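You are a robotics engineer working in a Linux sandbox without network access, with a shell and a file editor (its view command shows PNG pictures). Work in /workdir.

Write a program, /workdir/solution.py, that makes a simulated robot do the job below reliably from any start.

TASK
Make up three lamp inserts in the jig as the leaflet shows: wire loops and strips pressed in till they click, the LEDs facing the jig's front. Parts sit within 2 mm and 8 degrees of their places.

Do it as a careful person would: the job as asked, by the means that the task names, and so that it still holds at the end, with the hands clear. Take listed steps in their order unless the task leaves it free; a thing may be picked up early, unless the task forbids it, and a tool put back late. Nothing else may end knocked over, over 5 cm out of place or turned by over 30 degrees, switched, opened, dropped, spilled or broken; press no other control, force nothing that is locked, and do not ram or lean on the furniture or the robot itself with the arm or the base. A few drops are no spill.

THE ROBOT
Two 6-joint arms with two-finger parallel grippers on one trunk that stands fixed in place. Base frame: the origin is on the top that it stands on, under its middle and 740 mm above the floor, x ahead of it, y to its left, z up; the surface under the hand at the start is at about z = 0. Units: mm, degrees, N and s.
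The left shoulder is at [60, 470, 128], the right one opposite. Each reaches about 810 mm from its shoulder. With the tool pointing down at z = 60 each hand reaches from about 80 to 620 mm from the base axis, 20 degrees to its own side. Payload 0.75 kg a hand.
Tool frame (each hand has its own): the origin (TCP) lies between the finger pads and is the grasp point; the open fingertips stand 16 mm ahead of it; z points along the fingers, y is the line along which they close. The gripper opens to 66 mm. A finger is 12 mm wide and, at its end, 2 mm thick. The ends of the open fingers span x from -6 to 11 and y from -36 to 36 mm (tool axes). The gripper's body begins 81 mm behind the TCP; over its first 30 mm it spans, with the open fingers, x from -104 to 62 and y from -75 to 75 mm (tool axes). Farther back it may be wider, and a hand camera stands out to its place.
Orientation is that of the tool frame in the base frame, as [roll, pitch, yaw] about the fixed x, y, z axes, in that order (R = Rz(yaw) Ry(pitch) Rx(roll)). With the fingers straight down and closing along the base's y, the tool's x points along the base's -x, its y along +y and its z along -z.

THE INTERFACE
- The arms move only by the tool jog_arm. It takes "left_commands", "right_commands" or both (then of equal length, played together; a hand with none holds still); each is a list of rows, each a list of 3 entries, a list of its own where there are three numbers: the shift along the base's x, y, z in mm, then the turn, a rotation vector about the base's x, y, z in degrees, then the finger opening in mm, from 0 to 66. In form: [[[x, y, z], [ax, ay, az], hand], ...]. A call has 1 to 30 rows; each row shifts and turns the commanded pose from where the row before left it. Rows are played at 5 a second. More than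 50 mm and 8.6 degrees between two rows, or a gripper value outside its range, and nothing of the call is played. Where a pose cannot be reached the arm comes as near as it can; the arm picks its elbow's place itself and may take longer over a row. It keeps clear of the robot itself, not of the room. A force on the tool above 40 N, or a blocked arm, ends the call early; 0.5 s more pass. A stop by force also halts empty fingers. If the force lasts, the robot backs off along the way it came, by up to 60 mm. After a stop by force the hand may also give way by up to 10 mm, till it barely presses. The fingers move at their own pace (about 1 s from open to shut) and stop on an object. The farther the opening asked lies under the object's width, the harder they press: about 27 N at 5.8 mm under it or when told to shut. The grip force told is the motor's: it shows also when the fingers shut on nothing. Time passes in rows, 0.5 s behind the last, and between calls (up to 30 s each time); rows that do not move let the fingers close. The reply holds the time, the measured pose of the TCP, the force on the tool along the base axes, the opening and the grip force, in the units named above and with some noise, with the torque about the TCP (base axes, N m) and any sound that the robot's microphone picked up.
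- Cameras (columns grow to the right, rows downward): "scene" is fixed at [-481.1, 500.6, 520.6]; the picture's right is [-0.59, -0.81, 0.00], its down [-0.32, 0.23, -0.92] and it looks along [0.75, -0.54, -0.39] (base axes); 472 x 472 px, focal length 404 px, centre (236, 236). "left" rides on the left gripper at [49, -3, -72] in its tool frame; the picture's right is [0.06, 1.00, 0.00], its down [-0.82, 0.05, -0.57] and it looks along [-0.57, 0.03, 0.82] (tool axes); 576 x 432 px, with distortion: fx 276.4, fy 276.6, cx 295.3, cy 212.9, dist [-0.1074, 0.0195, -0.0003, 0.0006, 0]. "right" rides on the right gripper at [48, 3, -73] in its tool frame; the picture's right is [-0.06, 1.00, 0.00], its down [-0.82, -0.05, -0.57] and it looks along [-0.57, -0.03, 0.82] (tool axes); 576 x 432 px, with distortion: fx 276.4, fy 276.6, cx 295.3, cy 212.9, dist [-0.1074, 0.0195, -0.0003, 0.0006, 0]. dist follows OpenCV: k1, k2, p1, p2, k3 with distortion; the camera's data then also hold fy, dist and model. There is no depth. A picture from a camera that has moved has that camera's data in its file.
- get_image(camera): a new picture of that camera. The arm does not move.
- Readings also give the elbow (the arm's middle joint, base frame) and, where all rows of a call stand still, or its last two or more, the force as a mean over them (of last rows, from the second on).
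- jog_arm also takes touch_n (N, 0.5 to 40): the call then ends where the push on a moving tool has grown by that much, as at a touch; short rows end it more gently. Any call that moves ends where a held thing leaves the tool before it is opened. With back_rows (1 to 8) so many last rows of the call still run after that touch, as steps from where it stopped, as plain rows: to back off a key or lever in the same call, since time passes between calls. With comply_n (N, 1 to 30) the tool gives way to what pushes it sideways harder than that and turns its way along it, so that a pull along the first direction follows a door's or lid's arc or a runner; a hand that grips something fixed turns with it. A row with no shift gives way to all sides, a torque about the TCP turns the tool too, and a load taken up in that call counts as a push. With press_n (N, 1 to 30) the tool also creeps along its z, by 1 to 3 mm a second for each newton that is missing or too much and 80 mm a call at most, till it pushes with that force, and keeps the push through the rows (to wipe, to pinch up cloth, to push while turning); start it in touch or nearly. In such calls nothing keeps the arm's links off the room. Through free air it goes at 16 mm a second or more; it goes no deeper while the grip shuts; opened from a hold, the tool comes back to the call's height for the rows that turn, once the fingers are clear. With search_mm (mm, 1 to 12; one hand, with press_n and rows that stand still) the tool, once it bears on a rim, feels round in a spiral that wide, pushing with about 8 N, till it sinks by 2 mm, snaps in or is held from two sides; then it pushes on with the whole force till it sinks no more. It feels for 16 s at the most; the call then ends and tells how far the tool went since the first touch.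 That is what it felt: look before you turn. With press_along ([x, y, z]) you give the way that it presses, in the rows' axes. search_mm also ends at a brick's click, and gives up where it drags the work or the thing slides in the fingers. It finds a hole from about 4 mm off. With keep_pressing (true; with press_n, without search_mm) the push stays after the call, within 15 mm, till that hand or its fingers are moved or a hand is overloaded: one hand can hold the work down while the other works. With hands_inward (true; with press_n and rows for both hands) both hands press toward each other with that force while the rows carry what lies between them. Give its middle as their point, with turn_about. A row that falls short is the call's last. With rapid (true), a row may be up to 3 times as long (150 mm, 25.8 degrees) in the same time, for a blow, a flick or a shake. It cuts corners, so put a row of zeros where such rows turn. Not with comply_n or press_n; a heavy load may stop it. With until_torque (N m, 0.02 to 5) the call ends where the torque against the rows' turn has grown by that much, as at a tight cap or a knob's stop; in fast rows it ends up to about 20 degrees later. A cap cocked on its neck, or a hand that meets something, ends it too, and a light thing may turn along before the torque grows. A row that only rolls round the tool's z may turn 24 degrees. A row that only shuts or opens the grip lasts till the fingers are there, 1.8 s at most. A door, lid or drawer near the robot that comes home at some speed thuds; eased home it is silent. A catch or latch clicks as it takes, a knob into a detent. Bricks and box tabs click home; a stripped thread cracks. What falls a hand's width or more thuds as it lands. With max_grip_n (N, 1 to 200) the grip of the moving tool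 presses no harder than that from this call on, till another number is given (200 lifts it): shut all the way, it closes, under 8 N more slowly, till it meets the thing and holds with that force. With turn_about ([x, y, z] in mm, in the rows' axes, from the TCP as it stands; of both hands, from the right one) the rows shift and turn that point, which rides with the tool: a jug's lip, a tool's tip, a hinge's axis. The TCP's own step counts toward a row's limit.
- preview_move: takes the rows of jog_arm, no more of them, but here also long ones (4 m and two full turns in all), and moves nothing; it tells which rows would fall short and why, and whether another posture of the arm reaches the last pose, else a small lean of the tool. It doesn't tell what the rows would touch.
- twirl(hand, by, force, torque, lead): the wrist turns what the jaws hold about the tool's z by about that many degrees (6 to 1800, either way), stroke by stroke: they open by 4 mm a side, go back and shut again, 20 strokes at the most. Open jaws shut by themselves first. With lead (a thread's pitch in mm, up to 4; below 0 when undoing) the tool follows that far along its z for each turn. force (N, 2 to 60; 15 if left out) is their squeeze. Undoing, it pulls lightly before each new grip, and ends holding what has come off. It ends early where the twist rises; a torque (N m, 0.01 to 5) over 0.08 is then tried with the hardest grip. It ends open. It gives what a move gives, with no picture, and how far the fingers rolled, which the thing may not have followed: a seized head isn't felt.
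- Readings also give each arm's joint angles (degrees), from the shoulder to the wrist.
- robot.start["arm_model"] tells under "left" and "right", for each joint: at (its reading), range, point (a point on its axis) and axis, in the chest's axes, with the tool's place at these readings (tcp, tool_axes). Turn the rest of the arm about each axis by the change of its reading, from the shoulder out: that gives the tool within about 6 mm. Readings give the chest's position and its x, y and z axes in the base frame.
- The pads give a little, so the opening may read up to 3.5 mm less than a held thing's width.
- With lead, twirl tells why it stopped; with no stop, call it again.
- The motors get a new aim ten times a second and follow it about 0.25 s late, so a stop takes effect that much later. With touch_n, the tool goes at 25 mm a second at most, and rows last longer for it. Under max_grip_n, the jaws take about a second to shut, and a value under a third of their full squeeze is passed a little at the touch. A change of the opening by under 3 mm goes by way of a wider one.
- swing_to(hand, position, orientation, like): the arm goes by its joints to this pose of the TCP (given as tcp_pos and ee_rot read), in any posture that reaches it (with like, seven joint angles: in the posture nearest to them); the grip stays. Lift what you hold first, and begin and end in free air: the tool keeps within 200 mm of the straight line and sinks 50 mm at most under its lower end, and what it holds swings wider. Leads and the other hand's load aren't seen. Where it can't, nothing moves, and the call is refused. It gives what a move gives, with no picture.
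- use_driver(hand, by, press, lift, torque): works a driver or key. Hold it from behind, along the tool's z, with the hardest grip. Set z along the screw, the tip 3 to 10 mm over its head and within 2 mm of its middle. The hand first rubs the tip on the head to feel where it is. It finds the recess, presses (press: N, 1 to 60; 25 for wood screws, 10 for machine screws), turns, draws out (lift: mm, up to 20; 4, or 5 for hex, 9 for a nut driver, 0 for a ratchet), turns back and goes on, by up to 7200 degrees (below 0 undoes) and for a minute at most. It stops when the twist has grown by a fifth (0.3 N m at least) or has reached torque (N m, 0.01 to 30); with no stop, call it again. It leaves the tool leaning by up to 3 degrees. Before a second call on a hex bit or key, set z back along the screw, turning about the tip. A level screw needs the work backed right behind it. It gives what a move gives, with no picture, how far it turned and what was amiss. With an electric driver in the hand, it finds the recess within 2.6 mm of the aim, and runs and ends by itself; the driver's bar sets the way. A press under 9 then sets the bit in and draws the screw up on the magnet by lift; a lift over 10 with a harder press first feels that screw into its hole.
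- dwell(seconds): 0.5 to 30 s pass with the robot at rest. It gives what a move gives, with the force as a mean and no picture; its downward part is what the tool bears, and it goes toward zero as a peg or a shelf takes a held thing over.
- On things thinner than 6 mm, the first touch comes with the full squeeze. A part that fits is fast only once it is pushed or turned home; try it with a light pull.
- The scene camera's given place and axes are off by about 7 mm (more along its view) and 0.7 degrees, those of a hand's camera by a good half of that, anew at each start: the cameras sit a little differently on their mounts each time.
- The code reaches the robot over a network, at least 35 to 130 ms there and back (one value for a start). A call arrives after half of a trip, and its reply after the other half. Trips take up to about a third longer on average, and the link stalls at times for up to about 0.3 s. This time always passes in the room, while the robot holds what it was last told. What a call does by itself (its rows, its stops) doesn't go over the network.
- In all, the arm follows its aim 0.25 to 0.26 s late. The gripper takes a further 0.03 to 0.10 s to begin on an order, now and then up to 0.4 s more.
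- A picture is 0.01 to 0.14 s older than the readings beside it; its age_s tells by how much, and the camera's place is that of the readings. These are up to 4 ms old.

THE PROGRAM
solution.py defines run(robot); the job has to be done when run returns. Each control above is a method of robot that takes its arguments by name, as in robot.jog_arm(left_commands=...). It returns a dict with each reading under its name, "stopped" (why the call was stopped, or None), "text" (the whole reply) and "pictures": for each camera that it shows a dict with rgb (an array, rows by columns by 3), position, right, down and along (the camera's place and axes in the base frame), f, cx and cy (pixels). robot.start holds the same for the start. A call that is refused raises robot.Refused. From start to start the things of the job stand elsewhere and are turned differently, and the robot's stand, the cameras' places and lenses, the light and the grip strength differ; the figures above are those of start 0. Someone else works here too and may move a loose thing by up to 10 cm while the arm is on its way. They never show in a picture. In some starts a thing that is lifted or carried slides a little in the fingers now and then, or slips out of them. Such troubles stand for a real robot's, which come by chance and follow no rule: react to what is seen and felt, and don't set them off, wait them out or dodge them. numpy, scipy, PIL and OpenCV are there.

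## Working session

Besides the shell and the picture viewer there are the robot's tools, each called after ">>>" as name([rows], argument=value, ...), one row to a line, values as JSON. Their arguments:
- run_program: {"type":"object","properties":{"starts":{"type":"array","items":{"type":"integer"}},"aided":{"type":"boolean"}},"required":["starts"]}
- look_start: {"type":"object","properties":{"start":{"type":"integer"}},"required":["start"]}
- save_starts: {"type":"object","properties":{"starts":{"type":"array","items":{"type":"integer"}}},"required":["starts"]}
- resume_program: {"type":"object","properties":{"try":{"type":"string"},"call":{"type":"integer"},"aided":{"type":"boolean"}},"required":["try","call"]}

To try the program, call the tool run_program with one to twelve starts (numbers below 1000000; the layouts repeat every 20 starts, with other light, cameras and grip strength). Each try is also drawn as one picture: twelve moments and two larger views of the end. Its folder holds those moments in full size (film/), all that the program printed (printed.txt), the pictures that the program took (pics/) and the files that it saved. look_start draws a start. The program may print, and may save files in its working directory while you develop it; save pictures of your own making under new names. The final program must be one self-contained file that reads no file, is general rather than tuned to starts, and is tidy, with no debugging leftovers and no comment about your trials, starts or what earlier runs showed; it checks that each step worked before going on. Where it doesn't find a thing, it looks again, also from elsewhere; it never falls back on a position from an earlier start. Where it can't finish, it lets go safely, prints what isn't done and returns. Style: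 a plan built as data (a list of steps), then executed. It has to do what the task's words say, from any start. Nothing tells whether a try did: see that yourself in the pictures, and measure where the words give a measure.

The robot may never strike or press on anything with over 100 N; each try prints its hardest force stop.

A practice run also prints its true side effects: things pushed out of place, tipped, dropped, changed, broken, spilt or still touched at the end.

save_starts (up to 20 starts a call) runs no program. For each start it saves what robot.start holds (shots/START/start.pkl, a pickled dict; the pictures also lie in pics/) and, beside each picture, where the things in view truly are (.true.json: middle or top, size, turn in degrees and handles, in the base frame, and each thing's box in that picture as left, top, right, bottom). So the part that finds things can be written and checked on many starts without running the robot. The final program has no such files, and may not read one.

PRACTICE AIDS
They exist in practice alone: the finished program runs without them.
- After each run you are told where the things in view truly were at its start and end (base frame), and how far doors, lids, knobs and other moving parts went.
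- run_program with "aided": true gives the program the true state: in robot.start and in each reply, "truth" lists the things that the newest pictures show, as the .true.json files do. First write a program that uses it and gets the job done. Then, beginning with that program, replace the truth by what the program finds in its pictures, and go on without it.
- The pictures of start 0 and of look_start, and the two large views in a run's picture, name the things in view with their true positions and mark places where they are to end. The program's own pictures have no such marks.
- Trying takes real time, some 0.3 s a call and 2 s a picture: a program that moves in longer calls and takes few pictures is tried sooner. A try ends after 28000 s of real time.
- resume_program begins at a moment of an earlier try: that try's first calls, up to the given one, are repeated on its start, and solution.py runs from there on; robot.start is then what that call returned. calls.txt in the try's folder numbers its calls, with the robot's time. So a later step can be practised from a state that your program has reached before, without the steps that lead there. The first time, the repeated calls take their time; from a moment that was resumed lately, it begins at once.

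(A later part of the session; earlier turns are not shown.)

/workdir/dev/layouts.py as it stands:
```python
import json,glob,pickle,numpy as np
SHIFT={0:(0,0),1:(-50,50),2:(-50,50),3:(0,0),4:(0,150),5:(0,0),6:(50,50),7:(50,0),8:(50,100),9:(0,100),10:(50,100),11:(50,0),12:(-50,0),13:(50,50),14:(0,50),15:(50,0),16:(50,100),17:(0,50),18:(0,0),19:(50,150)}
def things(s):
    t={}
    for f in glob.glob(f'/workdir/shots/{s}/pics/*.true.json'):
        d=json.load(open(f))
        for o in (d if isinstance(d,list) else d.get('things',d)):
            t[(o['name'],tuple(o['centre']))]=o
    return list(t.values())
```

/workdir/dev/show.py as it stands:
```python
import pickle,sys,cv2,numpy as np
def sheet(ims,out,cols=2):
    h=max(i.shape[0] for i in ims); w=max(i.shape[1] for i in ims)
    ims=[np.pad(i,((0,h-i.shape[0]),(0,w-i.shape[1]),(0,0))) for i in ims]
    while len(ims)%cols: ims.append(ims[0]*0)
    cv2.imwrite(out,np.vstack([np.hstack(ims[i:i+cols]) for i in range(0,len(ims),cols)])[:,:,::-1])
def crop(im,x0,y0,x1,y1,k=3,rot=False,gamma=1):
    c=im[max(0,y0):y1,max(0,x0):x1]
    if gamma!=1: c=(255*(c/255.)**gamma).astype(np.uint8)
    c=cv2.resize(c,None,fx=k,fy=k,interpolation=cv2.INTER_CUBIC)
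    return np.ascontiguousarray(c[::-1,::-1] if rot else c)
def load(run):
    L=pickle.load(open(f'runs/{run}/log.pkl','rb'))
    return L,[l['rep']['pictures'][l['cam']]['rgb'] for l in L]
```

```bash
cd /workdir; cat src/g_arm.py src/f_belief.py; cat dev/harness.py dev/drop.py dev/fallen.py
```

```text
# ---------------------------------------------------------------- moving an arm

SIGNS = {"left": np.array([-1, 1, 1, -1, 1, -1]), "right": np.ones(6)}
SCATTER = np.array([0.1, 0.1, 0.16, 0.1, 0.1, 0.0])
SAG = np.array([0, 0.12, 0.16, 0.19, 0, 0])
STIFFNESS = np.array([0.75, 4.6, 3.96, 0.175, 0.65, 0.18])
MOST_BIAS = np.array([0.5, 0.8, 1.3, 0.7, 0.6, 0.6])
WIDE, TIP = 66.0, np.array([3.65, 0.0, 16.0])
JOINT_SETS = np.array(list(itertools.product((0, 1), repeat=6)))[1:]


class Trouble(Exception):
    """A step didn't go as it should."""


class Cramped(Trouble):
    """There is no room for a move."""


def tool_in(reply, side):
    return pose(reply[side + "_tcp_pos"], Rotation.from_euler("xyz", reply[side + "_ee_rot"], degrees=True).as_matrix())


def joints_in(reply, side):
    """The joint angles that agree best with the told angles and the told pose, which are both rounded."""
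    told = np.delete(reply[side + "_joint angles"], 2) * SIGNS[side]
    tool, rough, weights = tool_in(reply, side), forward(side, told), np.repeat([20.0, 15.0], 3)
    effect = jacobian(side, told) * weights[:, None]
    off = np.r_[tool[:3, 3] - rough[:3, 3], turn_of(tool[:3, :3] @ rough[:3, :3].T)] * weights
    return told + np.linalg.solve(effect.T @ effect + 900 * np.eye(6), effect.T @ off)


class Posture:
    """An arm at one moment. `read` holds the joint angles that the motors tell, `joints` those taken for true."""

    def __init__(self, belief, side, depends, read):
        self.belief, self.side, self.depends = belief, side, depends
        self.note(read)

    def note(self, read):
        self.read, self.levers = read, jacobian(self.side, read)[2]

    def offsets(self, levers):
        constant, sag = self.belief.mean[self.depends].reshape(2, 6)
        return constant + sag * levers

    def as_read(self, joints):
        return joints - self.offsets(jacobian(self.side, joints)[2])

    @property
    def joints(self):
        return self.read + self.offsets(self.levers)

    @property
    def at(self):
        return forward(self.side, self.joints)


class Arm(Posture):
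    """One arm. Each joint comes to rest `droop` degrees short of its aim, give or take the `play` of its friction.

    To the list `sounds` it adds 1 for each part that is heard to click in, and -1 for each that pops out.
    The set `adrift` names the arms whose aims aren't known, since a stop of one changes those of both.
    """

    def __init__(self, robot, belief, sounds, adrift, side):
        super().__init__(belief, side, belief.add([1.2] * 6 + [0, 0.03, 0.04, 0.08, 0.08, 0]), joints_in(robot.start, side))
        self.robot, self.sounds, self.adrift = robot, sounds, adrift
        self.opening, self.bias, self.grasp = WIDE, np.zeros(6), None
        self.take(robot.start)
        self.aim, self.last_look, self.sent = self.read, self.read, None
        mount = inv(tool_in(robot.start, side)) @ View(robot.start["pictures"][side]).read
        self.camera = Frame(belief, mount, (5, 5, 5, 0.4, 0.4, 0.4), self)
        self.pinch = Frame(belief, pose(TIP), np.zeros(6), self)

    @property
    def play(self):
        return np.array([0.28, 0.1 + 0.06 * abs(self.levers[1]), 0.44, 0.15, 0.11, 0.2])

    @property
    def droop(self):
        return self.bias + SAG * self.levers

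    def note_droop(self, sense, gain):
        """Learns from the last move, in which each joint went up (1), down (-1) or stayed (0)."""
        lead = self.aim - self.read - self.droop
        lead = lead - np.where(sense == 0, np.clip(lead, -self.play, self.play), sense * self.play)
        self.bias = np.clip(self.bias + gain * lead, -MOST_BIAS, MOST_BIAS)

    def take(self, reply):
        self.reply = reply
        self.note(joints_in(reply, self.side))
        self.width, self.squeeze = reply[self.side + "_gripper_width"], reply[self.side + "_finger_force"]
        self.sounds += [-1 if sound == "pop" else 1 for sound in re.findall("snap|click|pop", str(reply.get("heard")))]
        DEBUG(1 if reply.get("heard") or reply["stopped"] else 9, "heard", reply.get("heard"), reply["stopped"])
        if reply["stopped"] or "out of reach" in reply["text"]:
            self.aim = self.read + self.droop
            self.adrift.update(SHOULDER)
            raise Trouble(f"the {self.side} arm was stopped: {reply['stopped'] or 'out of reach'}")

    def call(self, control, **arguments):
        try:
            return getattr(self.robot, control)(**arguments)
        except self.robot.Refused as refusal:
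            raise Trouble(f"{control} was refused: {refusal}") from None

    def steady(self):
        """Gives an arm that is adrift its aim anew."""
        if self.side in self.adrift:
            self.adrift.remove(self.side)
            self.sent, tool = forward(self.side, self.read), forward(self.side, self.aim)
            angles = Rotation.from_matrix(tool[:3, :3]).as_euler("xyz", degrees=True)
            with contextlib.suppress(self.robot.Refused):
                reply = self.robot.swing_to(hand=self.side, position=tool[:3, 3].tolist(), orientation=angles.tolist(),
                                            like=np.insert(self.aim * SIGNS[self.side], 2, 0).tolist())
                self.sent = tool
                self.take(reply)

    def send(self, aims):
        """Plays one row for each of these joint aims. The robot rounds rows, so each makes up for the last one's rounding."""
        self.steady()
        for first in range(0, len(aims), 30):
            part, rows, sent = np.array(aims[first:first + 30]), [], self.sent
            for tool in forward(self.side, part):
                shift, spin = np.round((tool - sent)[:3, 3], 1), np.round(turn_of(tool[:3, :3] @ sent[:3, :3].T), 2)
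                sent = pose(sent[:3, 3] + shift, turn(spin) @ sent[:3, :3])
                rows.append([shift.tolist(), spin.tolist(), float(self.opening)])
            reply = self.call("jog_arm", **{self.side + "_commands": rows})
            self.aim, self.sent = part[-1], sent
            self.take(reply)

    def follow(self, path, pace=1.0):
        """Goes along a path of true joint angles that begins where the arm is, starting and ending gently."""
        path = between(path, 3.0)
        goal = self.as_read(path[-1]) + self.bias + SAG * jacobian(self.side, path[-1])[2]
        shift = np.linspace(self.read + self.droop - path[0], goal - path[-1], len(path))
        play, aims = self.play, [self.aim]
        slack = np.clip(self.aim - self.read - self.droop, -play, play)
        for step, target in zip(np.diff(path, axis=0), (path + shift)[1:]):
            slack = np.clip(slack + 6 * step, -play, play)
            aims.append(target + slack)
        tools = forward(self.side, np.array(aims))
        shifts = np.linalg.norm(np.diff(tools[:, :3, 3], axis=0), axis=1)
        turns = np.linalg.norm(np.diff(tools[:, :3, :3], axis=0), axis=(1, 2)) * np.degrees(1) / np.sqrt(2)
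        gone = np.r_[0, np.cumsum(np.maximum(shifts / 44, turns / 8) / pace + 1e-9)]
        speeds = np.ones(2) * 0.35
        while speeds.sum() < gone[-1]:
            count = np.arange(1, len(speeds) + 2)
            speeds = np.minimum(1, 0.35 * np.minimum(count, count[::-1]))
        marks = np.cumsum(speeds) * gone[-1] / speeds.sum()
        aims = np.stack([np.interp(marks, gone, angles) for angles in np.transpose(aims)], 1)
        self.arrive(aims, slack)
        self.note_droop(np.sign(slack) * (np.abs(path[-1] - path[max(len(path) - 10, 0)]) > 3 * play), 0.5)

    def arrive(self, aims, slack):
        """The robot ignores a very small change of its aim, so the last row is made to roll the tool a little."""
        aims, sense = np.array(aims), 1 if slack[5] >= 0 else -1
        aims[-1, 5] += sense * self.play[5] - slack[5]
        aims[-2, 5] = aims[-1, 5] - sense * max(1.3, sense * (aims[-1, 5] - aims[-2, 5]))
        self.send(aims)

    def glide(self, tool, pace=0.4):
        """Goes straight to a pose of the tool."""
        here = self.at
        shift, spin = tool[:3, 3] - here[:3, 3], turn_of(tool[:3, :3] @ here[:3, :3].T)
        tools = [pose(here[:3, 3] + shift * share, turn(spin * share) @ here[:3, :3]) for share in np.linspace(0, 1, 9)]
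        path = inverse(self.side, np.array(tools))
        if in_range(path).min() < min(in_range(path[0]), 0) - 4 or np.abs(np.diff(path, axis=0)).max() > 25:
            raise Trouble(f"the {self.side} arm can't go straight on")
        self.follow(path, pace)

    def error(self, tool, point):
        here = self.at
        return np.r_[apply(tool, point) - apply(here, point), turn_of(tool[:3, :3] @ here[:3, :3].T)]

    def advance(self, steps, free=True):
        """Turns the joints by small angles. Those that are to stay are aimed at the middle of their play."""
        before, slack = self.read, np.sign(steps) * self.play
        aim = self.read + self.droop + steps + slack
        self.arrive([(self.aim + aim) / 2, aim], slack)
        if free:
            self.note_droop(np.sign(self.read - before) * (np.abs(self.read - before) > 0.08), 0.3)
        DEBUG(2, "      dq", steps, "got", self.read - before, "bias", self.bias)

    def steps_for(self, move, point, tolerance):
        """Joint turns for a small move of a point of the tool. Each joint that turns adds scatter, so few do."""
        effect = jacobian(self.side, self.joints, point) / tolerance[:, None]
        wanted, effects = move / tolerance, effect * JOINT_SETS[:, None]
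        steps = np.linalg.solve(effects.transpose(0, 2, 1) @ effects + 0.05 * np.eye(6), (wanted @ effects)[..., None])[..., 0]
        scatter = SCATTER * JOINT_SETS * np.linalg.norm(effect, axis=0)
        return steps[np.argmin(np.square(steps @ effect.T - wanted).sum(1) + 0.6 * np.square(scatter).sum(1))]

    def shoulder_turn(self, joints, point, height):
        """The turn of the shoulder alone that raises a point of the tool by that much."""
        return np.eye(6)[1] * height / jacobian(self.side, joints, point)[2, 1]

    def settle(self, tool, point, tolerance, tries=8):
        """Brings a point of the tool to where it is in that pose, unless something is in the way."""
        if norm(self.error(tool, point)[:3]) > 12:
            self.glide(tool, 0.3)
        bias, gaps = self.bias, []
        while np.abs((off := self.error(tool, point)) / tolerance).max() > 1 and len(gaps) < tries:
            DEBUG(2, "    step", off)
            gaps.append(norm(off[:3]))
            if len(gaps) > 2 and min(gaps[-3:]) > max(3.5, 0.75 * gaps[-3]):
                self.bias = bias
                raise Trouble(f"something is in the {self.side} hand's way")
            self.advance(self.steps_for(off, point, tolerance))
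        DEBUG(2, "   settled", off, len(gaps))

    def push(self, steps, force, point):
        """Turns the joints by small angles and has a point of the tool push with about that force beyond."""
        bearing = np.degrees(force @ jacobian(self.side, self.joints, point)[:3]) / 1000 / STIFFNESS
        slack = np.sign(steps) * self.play
        aim = self.read + self.droop + steps + slack + bearing
        self.arrive([(self.aim + aim) / 2, aim], slack)

    def set_opening(self, opening):
        self.opening = opening
        self.send([self.aim])

    def photo(self):
        self.steady()
        return Photo(self, self.call("get_image", camera=self.side)["pictures"][self.side])


class Photo(View):
    """A view from the camera of an arm at rest. Its pose follows what is learnt about the arm later on."""

    def __init__(self, arm, shot):
        super().__init__(shot)
        self.arm, self.width, self.inside = arm, arm.width, self.usable
        self.posture, self.depends = Posture(arm.belief, arm.side, arm.depends, arm.read), arm.camera.depends
        self.hide()

    @property
    def at(self):
        return self.posture.at @ self.arm.camera.local

    def hide(self, bodies=()):
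        """Leaves out the pixels that the hand's own fingers cover, and those of these (shape, pose) pairs."""
        self.usable, camera = self.inside, inv(self.at)
        for shape, at, margin in [(finger_shape(self.width), self.posture.at, 3), *((*body, 5) for body in bodies)]:
            hidden = rasterise(apply(camera @ at, shape.quads), self.f, self.centre, *self.size)[0] >= 0
            self.usable = self.usable & (cv2.dilate(hidden.astype(np.uint8), np.ones((margin, margin), np.uint8)) == 0)

    @cached_property
    def features(self):
        """Maps of how much bluer than the table a pixel is, and whether it is pale or of the table's colour."""
        logs = np.log(np.maximum(cv2.GaussianBlur(self.image, (0, 0), 1.0), 0.02))
        sample = logs[::4, ::4][self.usable[::4, ::4]]
        tint = sample[:, 2] - sample[:, 0]
        red, green, blue = np.moveaxis(logs - np.median(sample[tint <= np.percentile(tint, 25)], 0), -1, 0)
        tint = blue - red

        def ramp(values, none, full):
            return np.clip((values - none) / (full - none), 0, 1)

        maps = {"blue": ramp(tint, 0, 0.6), "wood": ramp(tint, 0.18, 0.1) * ramp(red, -0.6, -0.45),
                "pale": ramp(tint, 0.08, 0.24) * ramp(green - (red + blue) / 2, -0.13, -0.07) * ramp(blue, 0.05, 0.3)}
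        return {name: np.where(self.usable, values, np.nan).astype(np.float32) for name, values in maps.items()}


# ---------------------------------------------------------------- what is known of the arms and the things

class Belief:
    """A Kalman filter over corrections to the joint readings, the cameras' mounts and the poses of things."""

    def __init__(self):
        self.mean, self.doubt = np.zeros(0), np.zeros((0, 0))

    def add(self, sigmas):
        count = len(sigmas)
        self.mean, self.doubt = np.pad(self.mean, (0, count)), np.pad(self.doubt, (0, count))
        index = np.arange(len(self.mean) - count, len(self.mean))
        self.loosen(index, sigmas)
        return index

    def loosen(self, index, sigmas):
        self.doubt[index, index] += np.square(sigmas)

    def relation(self, first, second):
        """The pose of the second frame in the first, and how it changes with each correction."""
        at, slopes = inv(first.at) @ second.at, np.zeros((6, len(self.mean)))
        for n in np.setxor1d(first.depends, second.depends):
            self.mean[n] += 0.01
            slopes[:, n] = twist_of(inv(at) @ inv(first.at) @ second.at) / 0.01
            self.mean[n] -= 0.01
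        return at, slopes

    def expect(self, first, second):
        """The pose of the second frame in the first, and its covariance."""
        at, slopes = self.relation(first, second)
        return at, slopes @ self.doubt @ slopes.T

    def learn(self, first, second, measured, noise, gate=45.0):
        """Takes in a measured pose of the second frame in the first, unless it is too much of a surprise."""
        before = self.mean.copy()
        for _ in range(3):
            at, slopes = self.relation(first, second)
            surprise = twist_of(inv(at) @ measured) + slopes @ (self.mean - before)
            weight = np.linalg.inv(slopes @ self.doubt @ slopes.T + noise)
            gain = self.doubt @ slopes.T @ weight
            self.mean = before + gain @ surprise
        if surprise @ weight @ surprise > gate:
            self.mean = before
            return False
        self.doubt = self.doubt - gain @ slopes @ self.doubt
        self.doubt = (self.doubt + self.doubt.T) / 2
        return True


class Frame:
    """An uncertain pose in the frame of a parent, or in the base frame."""

    def __init__(self, belief, local, sigmas, parent=None):
        self.belief = belief
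        self.put(local, sigmas, parent)

    def put(self, local, sigmas, parent=None):
        self.nominal, self.index, self.parent = local, self.belief.add(sigmas), parent

    @property
    def local(self):
        return self.nominal @ nudge(self.belief.mean[self.index])

    @property
    def at(self):
        return self.local if self.parent is None else self.parent.at @ self.local

    @property
    def depends(self):
        return self.index if self.parent is None else np.r_[self.parent.depends, self.index]


import pickle, time, traceback, os, sys, io
np.set_printoptions(precision=2, suppress=True, linewidth=220)
NOTES, MEASURES, REC = [], [], None
def DEBUG(level, *what):
    global BENCH
    call = REC.count if REC else 0
    if what[0] == '==':
        BENCH = what[-1]; what = what[:-1] + ('wall', round(time.time() - REC.t0))
        if what[1] >= LAST: raise Enough()
        if what[1] and not os.path.exists(f'state{what[1]}.pkl'): save_state(f'state{what[1]}.pkl', (BENCH, what[1], REC.count))
    if level == 3:
        _, photo, thing, guess, doubt, found, good = what
        MEASURES.append((call, thing.kind.name, guess, found.at, found.score, good, doubt, photo.arm.camera.local, photo.width,
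                         [(t.kind.name, inv(photo.at) @ t.at) for t in BENCH.things if t is not thing and t.kind is not LEAFLET]))
        what = ('  see', thing.kind.name, good, round(found.score, 2), 'inn', twist_of(inv(guess) @ found.at), 'prior', np.sqrt(np.diag(doubt)), 'noise', np.sqrt(np.diag(noise_of(found, thing.kind))))
    line = f'[{call}] ' + ' '.join(f'{w:.2f}' if isinstance(w, float) else str(w) for w in what)
    NOTES.append(line)
    if level <= LOUD: print(line)
class Enough(Exception): pass
class Recorder:
    def __init__(s, robot, count=0):
        s._r = robot; s.start = robot.start; s.Refused = robot.Refused; s.log = {count: ('start', {}, robot.start)}; s.t0 = time.time(); s.count = count
    def __getattr__(s, name):
        def call(**k):
            r = getattr(s._r, name)(**k); s.count += 1; s.log[s.count] = (name, k, r); return r
        return call
def named():
    grasps = {id(g): f'HANDLING[{k}].grasps[{n}]' for k in ('CAP', 'LOOP', 'STRIP') for n, g in enumerate(HANDLING[globals()[k]].grasps)}
    return grasps | {id(v): k for k, v in globals().items() if k != 'Bench' and isinstance(v, (Kind, Recorder)) or k != 'Bench' and isinstance(v, type) and v.__module__ == Kind.__module__}
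def save_state(path, state):
    names = named()
    class P(pickle.Pickler):
        def persistent_id(s, o):
            if isinstance(o, Photo): return 'NOTHING'
            return names.get(id(o))
        def reducer_override(s, o):
            if id(type(o)) in names: return object.__new__, (type(o),), o.__dict__
            return NotImplemented
    with open(path, 'wb') as f: P(f).dump(state)
NOTHING = None
def load_state(path):
    class U(pickle.Unpickler):
        def persistent_load(s, k): return eval(k)
    return U(open(path, 'rb')).load()
real_run, RealBench = run, Bench
def resumed(robot):
    global BENCH
    BENCH, first, REC.count = load_state(RESUME); REC.log = {}
    for k, v in dict(lost=[], surveyed=True, sounds=[1] * sum(t.home for t in BENCH.things if t.kind in (LOOP, STRIP))).items(): BENCH.__dict__.setdefault(k, v)
    adrift = set(SHOULDER)
    for a in BENCH.arms.values(): a.sounds = BENCH.sounds; a.__dict__.setdefault('adrift', adrift)
    for t in BENCH.things: t.__dict__.setdefault('slot', t.nominal)
    return BENCH
def run(robot):
    global REC, Bench
    REC = Recorder(robot)
    try:
        if RESUME:
            b = resumed(robot); Bench = lambda robot: b
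        (globals().get('experiment') or real_run)(REC)
    except Enough: pass
    except Exception: DEBUG(0, traceback.format_exc())
    pickle.dump((REC.log, MEASURES), open('log.pkl', 'wb')); open('notes.txt', 'w').write('\n'.join(NOTES))
    print('calls', REC.count, 'pics', sum(n == 'get_image' for n, _, _ in REC.log.values()), 'wall', round(time.time() - REC.t0), 'cpu', round(time.process_time()))
def experiment(robot):
    chance = np.random.default_rng(int(abs(robot.start['left_tcp_pos'][0] * 1000 + robot.start['right_tcp_pos'][1] * 77)))
    send, state = Arm.send, dict(drops=0, step=None)
    def dropping(self, aims):
        held = BENCH.held(self) if 'BENCH' in globals() else None
        done = sum(c.home for c in BENCH.all(CAP)) if held else 0
        if held and held.kind is CAP and len(aims) > 9 and state['drops'] <= done:
            state['drops'] += 1
            k = int(len(aims) * chance.uniform(*SPAN))
            send(self, aims[:max(k, 1)])
            DEBUG(0, 'DROP from', held.at[:3, 3], 'tilt', np.degrees(np.arccos(held.at[2, 2])), 'jig', BENCH.all(JIG)[0].at[:2, 3])
            for o in (self.grasp.width + 14, 0):
                self.opening = o
                with contextlib.suppress(Trouble): send(self, [self.aim])
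            raise Trouble('dropped for practice')
        send(self, aims)
    Arm.send = dropping
    real_run(robot)
SPAN = (0.25, 1.0)
LAST = 4
Fit.tries = 2
exec(open('/workdir/dev/lib.py').read())
TILTS=[np.eye(3)]+[turn(turn(Z*way)@X*tilt) for tilt,count in((20,6),(135,8),(160,4)) for way in np.arange(count)*360/count]
def recog(v,camera,near,around,n=6):
    reach=14*v.f/norm(apply(camera,near)); shrink=max(1.0,extent(v,CAP.shape,camera@pose(near))[0]/32)
    slid=[slide(v,CAP.shape,camera@pose(near,turn(Z*yaw)@t)@pose(-4*Z),reach,shrink,around) for t in TILTS for yaw in range(0,360,20)]
    slid.sort(key=lambda e:-e[1])
    sh=(2*max(1,shrink*32/120),max(1,shrink*32/120)) 
    return sorted([(match(v,CAP.shape,g,spread(5,5,5,10,10,10),sh,around,g,12),s) for g,s in slid[:n]],key=lambda e:-e[0].gain)
def case(run,k,p):
    L,M=logs(run); v=view_of(L,k); m=[m for m in M if m[0]==k]
    camera=inv(v.read); around=[]
    if m:
        m=m[0]; v,_=remake(L,m); items=[(m[1],m[3] if m[5] else m[2])]+m[9]
        jig=[a for n,a in items if n=='jig'][0]; s=int(run[-2:])%20
        camera=jig@inv(flat(269.5+SHIFT[s][0],SHIFT[s][1],12))
        around=[(KINDS[n].shape,a) for n,a in items if n in('jig','ring') and norm(a[:3,3]-apply(camera,p))<(150 if n=='jig' else 70)]
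    return v,camera,np.array(p,float),around
if __name__=='__main__':
  ims=[]
  for run,k,p in eval(sys.argv[1]):
    v,camera,p,around=case('033_start%d'%run,k,p); t=time.time(); r=recog(v,camera,p,around)
    print(run,k,round(time.time()-t,1))
    for f,s in r[:4]:
        w=inv(camera)@f.at; print('   ',round(s,2),round(f.score,2),round(f.gain,2),w[:3,3],'z',w[:3,2],'x',w[:3,0])
    ims.append(lab(overlay(v,[(CAP.shape,r[0][0].at)],size=200),f'{run} {k} {r[0][0].gain:.2f}'))
  sheet(ims,'/workdir/view/a.png',3)
```

```bash
cd /workdir; cat src/c_vision.py src/d_kinematics.py src/e_room.py
```

```text
# ---------------------------------------------------------------- vision: draw a model, match it to a picture

class View:
    """A picture with the lens distortion taken out. `read` is the camera's pose as the robot tells it."""

    def __init__(self, shot):
        rgb = np.sqrt(np.asarray(shot["rgb"], np.float32) / 255)
        margin = 40 if "dist" in shot else 0
        self.f, self.centre = float(shot["f"]), np.array([shot["cx"], shot["cy"]], float) + margin
        lens = np.array([[self.f, 0, shot["cx"]], [0, shot.get("fy", self.f), shot["cy"]], [0, 0, 1]])
        ideal = np.array([[self.f, 0, self.centre[0]], [0, self.f, self.centre[1]], [0, 0, 1]])
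        height, width = rgb.shape[:2]
        self.size = np.array([width, height]) + 2 * margin
        u, v = cv2.initUndistortRectifyMap(lens, np.array(shot.get("dist", np.zeros(5)), float), None, ideal,
                                           tuple(int(n) for n in self.size), cv2.CV_32FC1)
        self.image = cv2.remap(rgb, u, v, cv2.INTER_CUBIC, borderMode=cv2.BORDER_REPLICATE)
        self.usable = (u > 1) & (v > 1) & (u < width - 2) & (v < height - 2)
        axes = np.array([shot["right"], shot["down"], shot["along"]], float).T
        self.read = pose(shot["position"], Rotation.from_matrix(axes).as_matrix())

    def pixels(self, points):
        """Where points given in the camera's frame show."""
        points = np.asarray(points, float)
        return points[..., :2] / np.maximum(points[..., 2:], 1.0) * self.f + self.centre

    def rays(self, pixels):
        plane = (np.asarray(pixels, float) - self.centre) / self.f
        return np.concatenate([plane, np.ones_like(plane[..., :1])], -1)

    def on_level(self, camera, pixels, height):
        """The points at that height which show at these pixels, for a camera at that pose."""
        rays = self.rays(pixels) @ camera[:3, :3].T
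        return camera[:3, 3] + rays * (height - camera[2, 3]) / np.minimum(rays[..., 2:], -1e-3)


def rasterise(quads, focal, centre, width, height):
    """The number of the nearest quad at each pixel (-1 for none), and the inverse of its depth."""
    normals = np.cross(quads[:, 2] - quads[:, 0], quads[:, 3] - quads[:, 1])
    offsets = np.einsum("ij,ij->i", normals, quads[:, 0])
    shown = np.flatnonzero((offsets < -1e-6) & (quads[..., 2].min(1) > 5))
    corners = quads[shown, :, :2] / quads[shown, :, 2:] * focal + centre
    planes = normals[shown] / offsets[shown, None]

    def runs(first, last):
        counts = np.maximum(last - first, 0)
        owner = np.repeat(np.arange(len(counts)), counts)
        return owner, np.arange(counts.sum()) + np.repeat(first - np.cumsum(counts) + counts, counts)

    def whole(values, limit):
        return np.clip(np.ceil(values), 0, limit).astype(int)

    face, row = runs(whole(corners[..., 1].min(1), height), whole(corners[..., 1].max(1), height))
    start, end = corners[face], np.roll(corners, -1, 1)[face]
    above, below = start[..., 1] - row[:, None], end[..., 1] - row[:, None]
    crosses = (above <= 0) != (below <= 0)
    column = start[..., 0] + (end[..., 0] - start[..., 0]) * above / np.where(crosses, above - below, 1)
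    span, column = runs(whole(np.where(crosses, column, 1e6).min(1), width),
                        whole(np.where(crosses, column, -1e6).max(1), width))
    slope = planes[face, 0] / focal
    base = planes[face, 1] * (row - centre[1]) / focal + planes[face, 2] - slope * centre[0]
    keys = ((slope[span] * column + base[span]) * 1e9).astype(np.int64) * 4096 + (shown[face] + 1)[span]
    buffer = np.zeros(width * height, np.int64)
    np.maximum.at(buffer, (row * width)[span] + column, keys)
    buffer = buffer.reshape(height, width)
    return (buffer & 4095) - 1, (buffer >> 12) * 1e-9


def band_pass(stack, blur):
    """Keeps the edges of a stack of pictures, and drops their grain and their smooth shading."""
    fine = cv2.GaussianBlur(stack, (0, 0), blur)
    return (fine - cv2.GaussianBlur(fine, (0, 0), 2.2)).reshape(stack.shape)


class Window:
    """A part of a view, scaled down by `shrink`, in which models are drawn and compared with the picture."""
    FINE = 3

    def __init__(self, view, points, shrink=1.0, margin=9):
        pixels = view.pixels(points)
        low = np.clip(np.floor(pixels.min(0) - margin * shrink), 0, view.size).astype(int)
        high = np.clip(np.ceil(pixels.max(0) + margin * shrink), 0, view.size).astype(int)
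        self.width, self.height = (int(n) for n in (high - low) // shrink)
        self.empty = min(self.width, self.height) < 12
        if self.empty:
            return
        self.f, self.centre = view.f / shrink, (view.centre - low) / shrink
        part = np.s_[low[1]:high[1], low[0]:high[0]]
        image, usable = view.image[part], view.usable[part].astype(np.float32)
        if shrink > 1:
            scale, size = np.eye(2, 3) / shrink, (self.width, self.height)
            image = cv2.warpAffine(cv2.GaussianBlur(image, (0, 0), 0.4 * shrink), scale, size)
            usable = cv2.warpAffine(usable, scale, size)
        self.image = np.ascontiguousarray(image)
        self.edges = band_pass(self.image, 0.6)
        self.usable = cv2.erode(usable, np.ones((5, 5), np.uint8)) > 0.99
        self.blur = float(np.hypot(0.7, 0.9 / shrink))

    def draw(self, bodies):
        """Draws (shape, pose in the camera's frame) pairs: each patch's share of each pixel, and what is in front."""
        quads = np.concatenate([apply(at, shape.quads) for shape, at in bodies])
        firsts = np.cumsum([1] + [len(shape.colours) for shape, _ in bodies])
        patch = np.concatenate([[0]] + [shape.patch + first for (shape, _), first in zip(bodies, firsts)])
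        owner = np.concatenate([[-1]] + [np.full(len(shape.patch), n) for n, (shape, _) in enumerate(bodies)])
        colours = np.concatenate([[WOOD]] + [shape.colours for shape, _ in bodies])
        fine, width, height = self.FINE, self.width, self.height
        quad, nearness = rasterise(quads, self.f * fine, self.centre * fine + (fine - 1) / 2, width * fine, height * fine)
        drawn = patch[quad + 1]
        seen = np.bincount(drawn.ravel(), minlength=len(colours)) > 0
        index = (np.cumsum(seen) - 1)[drawn]
        cell = (np.arange(height * fine) // fine * width)[:, None] + np.arange(width * fine) // fine
        count = int(seen.sum())
        shares = np.bincount((cell * count + index).ravel(), minlength=height * width * count)
        shares = shares.reshape(height, width, count).astype(np.float32) / fine ** 2
        front = cv2.dilate(np.floor(nearness * 1e6) * 64 + owner[quad + 1] + 1, np.ones((2 * fine + 1,) * 2, np.uint8))
        front = front[fine // 2::fine, fine // 2::fine].astype(np.int64)
        return shares, np.sqrt(colours[seen] / 255.0), (front & 63) - 1, (front >> 6) * 1e-6

    def explain(self, shares, colours, weights):
        """Finds the colour of each patch, near its nominal one, that explains the picture's edges best."""
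        used = weights > 0
        root = np.sqrt(weights[used])[:, None]
        basis = band_pass(shares, self.blur)[used]
        weighted, target = basis * root, self.edges[used] * root
        nominal = (shares[used] @ colours).mean(0)
        colours = colours * self.image[used].mean(0) / nominal
        normal = (weighted.T @ weighted).astype(float)
        stiff = np.diag(0.03 * np.diag(normal) + 0.05)
        colours = np.linalg.solve(normal + stiff, weighted.T @ target + stiff @ colours).astype(np.float32)
        return colours, self.edges[used] - basis @ colours

    def motion(self, picture, nearness, mine, at):
        """How the drawn picture's edges change with the six parts of a twist of the body at that pose."""
        row, column = np.nonzero(mine)
        rays = np.stack([(column - self.centre[0]) / self.f, (row - self.centre[1]) / self.f, np.ones(len(row))], 1)
        near = np.maximum(nearness[mine], 1e-4)[:, None]
        lever = rays / near - at[:3, 3]
        moves = np.concatenate([np.broadcast_to(at[:3, :3].T, (len(row), 3, 3)),
                                np.cross(at[:3, :3].T, lever[:, None]) * np.radians(1)], 1)
        flow = (moves[..., :2] - rays[:, None, :2] * moves[..., 2:]) * (near * self.f)[:, None]
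        down, right = np.gradient(picture, axis=(0, 1))
        change = np.zeros((self.height, self.width, 3, 6), np.float32)
        change[mine] = -(right[mine][..., None] * flow[:, None, :, 0] + down[mine][..., None] * flow[:, None, :, 1])
        return band_pass(change.reshape(self.height, self.width, 18), self.blur).reshape(change.shape)


class Match:
    """A body's pose in the camera's frame, its information matrix, and the share of the edges that it explains.

    `gain` is that share among the edges which the things around it don't explain on their own.
    """

    def __init__(self, at, information=None, score=0.0, gain=0.0, area=0.0):
        self.at, self.score, self.gain, self.area = at, score, gain, area
        self.information = np.zeros((6, 6)) if information is None else information


def match(view, shape, guess, doubt, shrinks, around, start, rounds=7):
    """Fits the pose of a shape to a view, from coarse to fine.

    `doubt` is the covariance of the guess, as a twist in the shape's frame. `around` lists other
    (shape, pose) pairs, which are drawn where they are.
    """
    at, prior = start, np.linalg.inv(doubt)
    for shrink in shrinks:
        window = Window(view, apply(at, shape.corners), shrink)
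        if window.empty:
            return Match(guess)
        for _ in range(rounds):
            shares, colours, owner, nearness = window.draw([(shape, at), *around])
            mine = owner == 0
            used = (cv2.dilate(mine.astype(np.uint8), np.ones((5, 5), np.uint8)) > 0) & window.usable
            if used.sum() < 30:
                return Match(guess)
            weights = used.astype(np.float32)
            _, misfit = window.explain(shares, colours, weights)
            misfit = np.square(misfit).sum(1)
            scale = 2.0 * np.mean(misfit) + 1e-6
            weights[used] = 1 / (1 + misfit / scale)
            colours, misfit = window.explain(shares, colours, weights)
            jacobian = window.motion(shares @ colours, nearness, mine, at)[used].reshape(-1, 6).astype(float)
            weighted = jacobian * np.repeat(weights[used], 3)[:, None] / (scale * 12)
            information = weighted.T @ jacobian
            step = np.linalg.solve(information + prior, weighted.T @ misfit.ravel() - prior @ twist_of(inv(guess) @ at))
            at = at @ nudge(step * 1.25)
            if step @ (information + prior) @ step < 0.3:
                break
    without = window.explain(*window.draw(around)[:2], weights)[1] if around else window.edges[used]
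    score, gain = (float(1 - np.square(misfit).sum() / np.square(edges).sum()) for edges in (window.edges[used], without))
    return Match(at, information, score, gain, float(used.sum() * shrink ** 2))


def slide(view, shape, guess, reach, shrink=2.0, around=()):
    """Slides the drawn shape over the picture by up to `reach` pixels. Gives the best pose and its correlation."""
    window = Window(view, apply(guess, shape.corners), shrink, 6 + reach / shrink)
    if window.empty:
        return guess, -1.0
    shares, colours, owner, _ = window.draw([(shape, guess), *around])
    mine = cv2.dilate((owner == 0).astype(np.uint8), np.ones((3, 3), np.uint8))
    if mine.sum() < 20:
        return guess, -1.0
    left, top, width, height = cv2.boundingRect(mine)
    part = np.s_[top:top + height, left:left + width]
    mask = np.repeat(mine[part][..., None], 3, 2).astype(np.float32)
    pattern = band_pass((shares @ colours).astype(np.float32), 1.0)[part] * mask
    steps = int(reach / shrink)

    def correlate(values, weights):
        values = np.pad(values * window.usable[..., None], ((steps, steps), (steps, steps), (0, 0)))
        return cv2.matchTemplate(values[top:top + height + 2 * steps, left:left + width + 2 * steps], weights, cv2.TM_CCORR)

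    picture, power = band_pass(window.image, 0.9), np.square(pattern)
    energy = np.maximum(correlate(picture * picture, mask), 0) + 0.03 * power.sum()
    shown = 0.9 * correlate(np.ones_like(picture), power) + 0.1 * power.sum()
    agreement = correlate(picture, pattern) / np.sqrt(energy * shown + 1e-9)
    _, best, _, where = cv2.minMaxLoc(agreement)
    middle = apply(guess, shape.corners.mean(0))
    moved = view.rays(view.pixels(middle) + (np.array(where) - steps) * shrink) * middle[2]
    return pose(moved - middle) @ guess, best


def fit_fingers(views, opening, guess):
    """The tool's pose in the camera's frame, from the outline of the dark fingers against changing backgrounds."""
    view, (points, directions) = views[0], finger_edges(opening)
    light = np.max([np.square(each.image.mean(2)) for each in views], 0)
    along = view.pixels(apply(guess, points + 0.1 * directions)) - view.pixels(apply(guess, points))
    outward = along[:, ::-1] * [-1, 1] / np.linalg.norm(along, axis=1, keepdims=True)

    def sample(pixels):
        return cv2.remap(light, pixels.astype(np.float32), None, cv2.INTER_LINEAR, borderMode=cv2.BORDER_REPLICATE)

    shifts = np.array(list(itertools.product(np.linspace(-24, 24, 31), repeat=3)))
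    pixels = view.pixels(apply(guess, points + shifts[:, None]))
    contrast = np.minimum(sample(pixels + 5 * outward) - sample(pixels - 5 * outward), 0.15)
    twist = np.r_[shifts[contrast.sum(1).argmax()], 0, 0, 0]
    for reach in (10, 6, 3):
        steps = np.arange(-reach, reach + 0.1, 0.25)
        lines = view.pixels(apply(guess @ nudge(twist), points))[:, None] + outward[:, None] * steps[:, None]
        rise = cv2.GaussianBlur(np.gradient(sample(lines), axis=1), (0, 0), 4, sigmaY=0.01)
        edge, weights = lines[np.arange(len(lines)), rise.argmax(1)], np.clip(rise.max(1) / 0.005, 0, 1)

        def off(trial):
            return ((view.pixels(apply(guess @ nudge(trial), points)) - edge) * outward).sum(1)

        twist = least_squares(lambda trial: np.r_[off(trial) * weights * 6 / reach, trial / (6, 6, 6, 0.6, 0.6, 0.6)],
                              twist, loss="cauchy").x
    return guess @ nudge(twist) if np.mean((np.abs(off(twist)) < 1) & (weights > 0.5)) > 0.7 else None


# ---------------------------------------------------------------- the arms' geometry

SHOULDER = {"left": np.array([60.0, 470.0, 128.0]), "right": np.array([60.0, -470.0, 128.0])}
ELBOW, FOREARM, HAND = np.array([59.55, 0.0, 300.0]), 300.0, 199.74
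LOWEST, HIGHEST = np.array([-150, -95, 24, -165, 12, -168.0]), np.array([150, 66, 168, 165, 122, 168.0])


def about(axis, degrees):
    """Turns about one axis (0, 1 or 2) by an array of angles."""
    angle, first, second = np.radians(degrees), (axis + 1) % 3, (axis + 2) % 3
    result = np.zeros(np.shape(angle) + (4, 4))
    result[..., axis, axis] = result[..., 3, 3] = 1
    result[..., first, first] = result[..., second, second] = np.cos(angle)
    result[..., second, first], result[..., first, second] = np.sin(angle), -np.sin(angle)
    return result


def links(side, joints):
    """The frames of the six links, the last one at the TCP, for one posture or an array of them."""
    frame, frames = pose(SHOULDER[side]), []
    for n, (step, axis) in enumerate(zip((0 * Z, 0 * Z, ELBOW, FOREARM * Z, 0 * Z, HAND * Z), (2, 1, 1, 2, 1, 2))):
        frame = frame @ pose(step) @ about(axis, np.asarray(joints)[..., n])
        frames.append(frame)
    return frames


def forward(side, joints):
    return links(side, joints)[-1]


def inverse(side, tool):
    """The joint angles, elbow up and wrist bent down, for one tool pose or an array of them."""
    wrist = tool[..., :3, 3] - HAND * tool[..., :3, 2] - SHOULDER[side]
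    upper, crook = norm(ELBOW), np.arctan2(ELBOW[0], ELBOW[2])
    bend = np.arccos(np.clip((np.square(wrist).sum(-1) - upper ** 2 - FOREARM ** 2) / (2 * upper * FOREARM), -1, 1))
    lift = np.arctan2(np.hypot(wrist[..., 0], wrist[..., 1]), wrist[..., 2])
    lift = lift - np.arctan2(FOREARM * np.sin(bend), upper + FOREARM * np.cos(bend))
    arm = np.degrees([np.arctan2(wrist[..., 1], wrist[..., 0]), lift - crook, bend + crook])
    rest = np.swapaxes(about(2, arm[0]) @ about(1, arm[1] + arm[2]), -1, -2)[..., :3, :3] @ tool[..., :3, :3]
    hand = np.degrees([np.arctan2(rest[..., 1, 2], rest[..., 0, 2]), np.arccos(np.clip(rest[..., 2, 2], -1, 1)),
                       np.arctan2(rest[..., 2, 1], -rest[..., 2, 0])])
    return np.moveaxis(np.concatenate([arm, hand]), 0, -1)


def jacobian(side, joints, point=(0, 0, 0)):
    """The shift (mm) and turn (degrees) of a point of the tool, along the base's axes, for one degree of each joint."""
    frames = links(side, joints)
    axes = np.array([frame[:3, axis] for frame, axis in zip(frames, (2, 1, 1, 2, 1, 2))])
    levers = apply(frames[-1], point) - np.array([frame[:3, 3] for frame in frames])
    return np.hstack([np.radians(np.cross(axes, levers)), axes]).T


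def in_range(joints):
    """How far, in degrees, the joints are from the ends of the range that plans may use."""
    return np.minimum(joints - LOWEST, HIGHEST - joints).min(-1)


# ---------------------------------------------------------------- room to move

def box(x0, x1, y0, y1, z0, z1):
    """A box is the pose of its middle, with its half sizes in the last row."""
    result = pose(((x0 + x1) / 2, (y0 + y1) / 2, (z0 + z1) / 2))
    result[3, :3] = (x1 - x0) / 2, (y1 - y0) / 2, (z1 - z0) / 2
    return result


def placed(at, boxes):
    """Boxes as they stand when their frame is at that pose, or at each of an array of poses."""
    boxes = np.reshape(boxes, (-1, 4, 4))
    frames = boxes.copy()
    frames[:, 3, :3] = 0
    result = at[..., None, :, :] @ frames
    result[..., 3, :3] = boxes[:, 3, :3]
    return result


def gaps(first, second):
    """The widest gap along any separating axis between each box of one array and its partner in the other."""
    back = np.swapaxes(first[:, :3, :3], 1, 2)
    r, t = back @ second[:, :3, :3], back @ (second[:, :3, 3:] - first[:, :3, 3:])
    size, a, b = np.abs(r), first[:, 3, :3, None], second[:, 3:, :3]
    faces = np.maximum((np.abs(t) - a - (size * b).sum(2, keepdims=True)).max((1, 2)),
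                       (np.abs((r * t).sum(1)) - b[:, 0] - (size * a).sum(1)).max(1))
    i, j = [1, 2, 0], [2, 0, 1]
    edges = (np.abs(t[:, j] * r[:, i] - t[:, i] * r[:, j]) - a[:, i] * size[:, j] - a[:, j] * size[:, i]
             - b[..., i] * size[..., j] - b[..., j] * size[..., i])
    sines = np.sqrt(np.maximum(1 - r * r, 1e-4))
    return np.maximum(faces, np.where(sines > 0.05, edges / sines, -np.inf).max((1, 2)))


def nearest(first, second, limit):
    """The least gap, up to a limit, between two sets of boxes, for each of several scenes."""
    def span(boxes):
        return (np.abs(boxes[..., :3, :3]) * boxes[..., 3:, :3]).sum(-1)

    apart = np.abs(first[:, :, None, :3, 3] - second[:, None, :, :3, 3]) - span(first)[:, :, None] - span(second)[:, None]
    scene, one, other = np.nonzero(apart.max(-1) < limit)
    result = np.full(len(first), float(limit))
    np.minimum.at(result, scene, gaps(first[scene, one], second[scene % len(second), other]))
    return result


def hand_boxes(opening):
    half = opening / 2
    return [box(-24, 24, -40, 40, -130, -100), box(-28, 28, -75, 75, -102, -78), box(-106, -24, -26, 26, -142, -78),
            box(24, 64, -14, 14, -100, -60), box(-22, 30, -half - 24, half + 24, -78, -45),
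            box(-17, 20, -half - 18, half + 18, -45, -22), box(-12, 15, -half - 12, half + 12, -22, -4),
            box(-6, 10, -half - 6, half + 6, -4, 8)]


ARM_BOXES = {1: [box(-22, 22, -24, 24, 110, 270), box(-22, 88, -50, 50, 262, 326)],
             2: [box(-24, 24, -50, 50, -25, 60), box(-16, 16, -24, 24, 60, 150), box(-19, 19, -42, 42, 150, 200)],
             3: [box(-22, 22, -38, 38, -100, 20)],
             4: [box(-36, 24, -32, 32, 0, 70)]}
ROBOT_BOXES = np.concatenate(
    [[box(-48, 48, -48, 48, 0, 70)], placed(pose((0, 0, 95), turn(Y * -18.5)), box(-30, 30, -30, 30, -40, 900))]
    + [placed(flat(x, y, 0, yaw), [box(-113, 113, -47, 47, 0, 80), box(-68, 68, -30, 30, 0, 90), box(-48, 48, -25, 25, 0, 175)])
       for x, y, _ in SHOULDER.values() for yaw in (0, 45, 90, 135)]
    + [placed(flat(x, y), box(-300, -90, -80, 80, 0, 75)) for x, y, _ in SHOULDER.values()])
SWEEP = np.array([9.0, 9.0, 8.0, 5.0, 6.0, 4.0])


def between(path, step=12.0):
    """Postures along a path of joint angles, so close that no point of the arm goes much over a step between two."""
    path = np.asarray(path, float)
    gone = np.r_[0, np.cumsum(np.linalg.norm(np.diff(path, axis=0) * SWEEP, axis=1) + 1e-9)]
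    marks = np.union1d(gone, np.arange(0, gone[-1], step))
    return np.stack([np.interp(marks, gone, angles) for angles in path.T], 1)


class Room:
    """The obstacles to one arm, whose hand and load take up the given boxes."""
    AMPLE = 30.0

    def __init__(self, side, obstacles, hand):
        self.side, self.obstacles, self.hand = side, np.asarray(obstacles)[None], hand

    def clearance(self, postures):
        """The least gap in each posture; below zero where the arm collides or a joint leaves its range."""
        postures = np.reshape(postures, (-1, 6))
        frames = links(self.side, postures)
        arm = np.concatenate([placed(frames[n], boxes) for n, boxes in ARM_BOXES.items()], 1)
        hand = placed(frames[5], self.hand)
        room = nearest(np.concatenate([arm, hand], 1), self.obstacles, self.AMPLE)
        own = nearest(hand[:, 1:], arm[:, :-1], 15.0) * self.AMPLE / 15.0
        margin = in_range(postures)
        return np.minimum(np.minimum(room, own), np.where(margin < 0, 4 * margin, self.AMPLE))

    def route(self, start, goal):
        """A path of postures with as much clearance as can be found, or None."""
        ends, chance = np.array([start, goal]), np.random.default_rng(0)
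        at_ends = self.clearance(ends)
        for wanted, gain, tries in ((24, 0.12, 150), (14, 0.04, 400), (7, 0.0, 1500)):
            def free(postures):
                away = np.linalg.norm((postures[:, None] - ends) * SWEEP, axis=2)
                needed = at_ends - 2 + np.maximum(gain * away, np.minimum(0.15 * away, 6 - at_ends))
                return self.clearance(postures) >= np.minimum(needed.min(1), wanted)

            path = grow(start, goal, free, chance, tries)
            if path is not None:
                return shorten(path, free, chance)
        return None


def grow(start, goal, free, chance, tries):
    """Grows a random tree from each end until they meet."""
    def extend(tree, target, reach):
        postures, parents = tree
        nearest_one = int(np.argmin(np.linalg.norm((np.array(postures) - target) * SWEEP, axis=1)))
        line = between([postures[nearest_one], target])[1:]
        good = int(np.cumprod(free(line[:reach])).sum())
        if good:
            postures.append(line[good - 1])
            parents.append(nearest_one)
        return good == len(line), good > 0

    def back(tree):
        node, path = len(tree[0]) - 1, []
        while node >= 0:
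            path.append(tree[0][node])
            node = tree[1][node]
        return path

    if free(between([start, goal])).all():
        return [start, goal]
    trees = [([start], [-1]), ([goal], [-1])]
    for attempt in range(tries):
        mine, other = trees[attempt % 2], trees[1 - attempt % 2]
        middle = mine[0][chance.integers(len(mine[0]))] if attempt % 4 < 2 else start + (goal - start) * chance.random()
        target = np.clip(middle + chance.normal(size=6) * (20, 25, 25, 25, 25, 35), LOWEST, HIGHEST)
        if extend(mine, target, 20)[1] and extend(other, mine[0][-1], None)[0]:
            return back(trees[0])[::-1] + back(trees[1])[1:]
    return None


def shorten(path, free, chance):
    """Cuts corners of a path, in all joints or in some."""
    for attempt in range(60):
        path = between(path, 60.0)
        first, last = np.sort(chance.choice(len(path), 2, replace=False))
        part = path[first:last + 1]
        line = np.linspace(part[0], part[-1], len(part))
        cut = line[[0, -1]] if attempt % 2 else np.where(chance.random(6) < 0.5, line, part)
        if free(between(cut)).all():
            path = np.concatenate([path[:first], cut, path[last + 1:]])
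        bends = np.linalg.norm(np.diff(np.diff(path, axis=0) / (1e-9 + np.linalg.norm(
            np.diff(path, axis=0), axis=1, keepdims=True)), axis=0), axis=1)
        path = path[np.r_[True, bends > 1e-3, True]]
    return path
```

```bash
cd /workdir; cat dev/ed.py; cat dev/lib.py; cat dev/o.sh dev/n.sh; ls runs | tail -30
```

```text
def sub(p,*pairs):
    s=open(p).read()
    for a,b in pairs:
        assert s.count(a)==1,(p,a,s.count(a))
        s=s.replace(a,b)
    open(p,'w').write(s)
def cut(p,first,last,new):
    s=open(p).read(); a=s.index(first); b=s.index(last,a) if last else len(s)
    open(p,'w').write(s[:a]+new+s[b:])
import pickle,time,sys,os,json,glob
for f in sorted(glob.glob('/workdir/src/*.py')): exec(compile(open(f).read(),f,'exec'))
LAST,LOUD,RESUME=99,1,''
for f in ('dev/show.py','dev/layouts.py','dev/harness.py'): exec(open('/workdir/'+f).read())
t=open('/workdir/dev/tools.py').read()
exec(t[t.index('def overlay'):t.index('def light_blob')]); exec(t[t.index('def calibrate'):t.index('def crude_mask')]); exec(t[t.index('def tcp_of'):])
KINDS={v.name:v for v in list(globals().values()) if isinstance(v,Kind)}
def folder(run): return glob.glob(f'/workdir/runs/{run}*')[0]
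def logs(run): return pickle.load(open(folder(run)+'/log.pkl','rb'))
def view_of(L,call):
    n,k,r=L[call]; return View(r['pictures'][k['camera']])
def remake(L,m):
    """view with the fingers masked, and the scenery, for a logged measurement"""
    v=view_of(L,m[0]); hidden=rasterise(apply(inv(m[7]),finger_shape(m[8]).quads),v.f,v.centre,*v.size)[0]>=0
    v.usable=v.usable&(cv2.dilate(hidden.astype(np.uint8),np.ones((3,3),np.uint8))==0)
    def bounds(p): q=v.pixels(p); return q.min(0),q.max(0)
    lo,hi=bounds(apply(m[2],KINDS[m[1]].shape.corners)); around=[]
    for name,at in m[9]:
        p=apply(at,KINDS[name].shape.corners); a,b=bounds(p)
        if p[:,2].max()>20 and (a<hi+8).all() and (b>lo-8).all(): around.append((KINDS[name].shape,at))
    return v,around
#!/bin/bash
grep -E "TROUBLE|==|chosen|stopover|heard \[|heard [a-z]" /workdir/runs/$1/notes.txt | grep -v "heard None None" | cut -c1-${2:-120} | sed 's/ wall.*//'
#!/bin/bash
# n.sh RUN FIRST LAST [grep -v pattern]
awk -v a=$2 -v b=$3 '{c=substr($1,2)+0; if (c>=a && c<=b) print}' /workdir/runs/$1/notes.txt | grep -vE "heard None None|${4:-dq \[}" | sed 's/  */ /g; s/\[ /[/g; s/ noise .*//' | cut -c1-${5:-170}
029_start46
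029_start48
029_start49
029_start50
029_start51
029_start52
029_start54
029_start59
030_start52
031_start52
032_start41
032_start50
032_start52
032_start54
032_start60
032_start62
032_start65
032_start67
032_start73
032_start75
032_start76
032_start77
033_start80
033_start81
033_start83
033_start84
033_start86
033_start88
033_start89
033_start91
```

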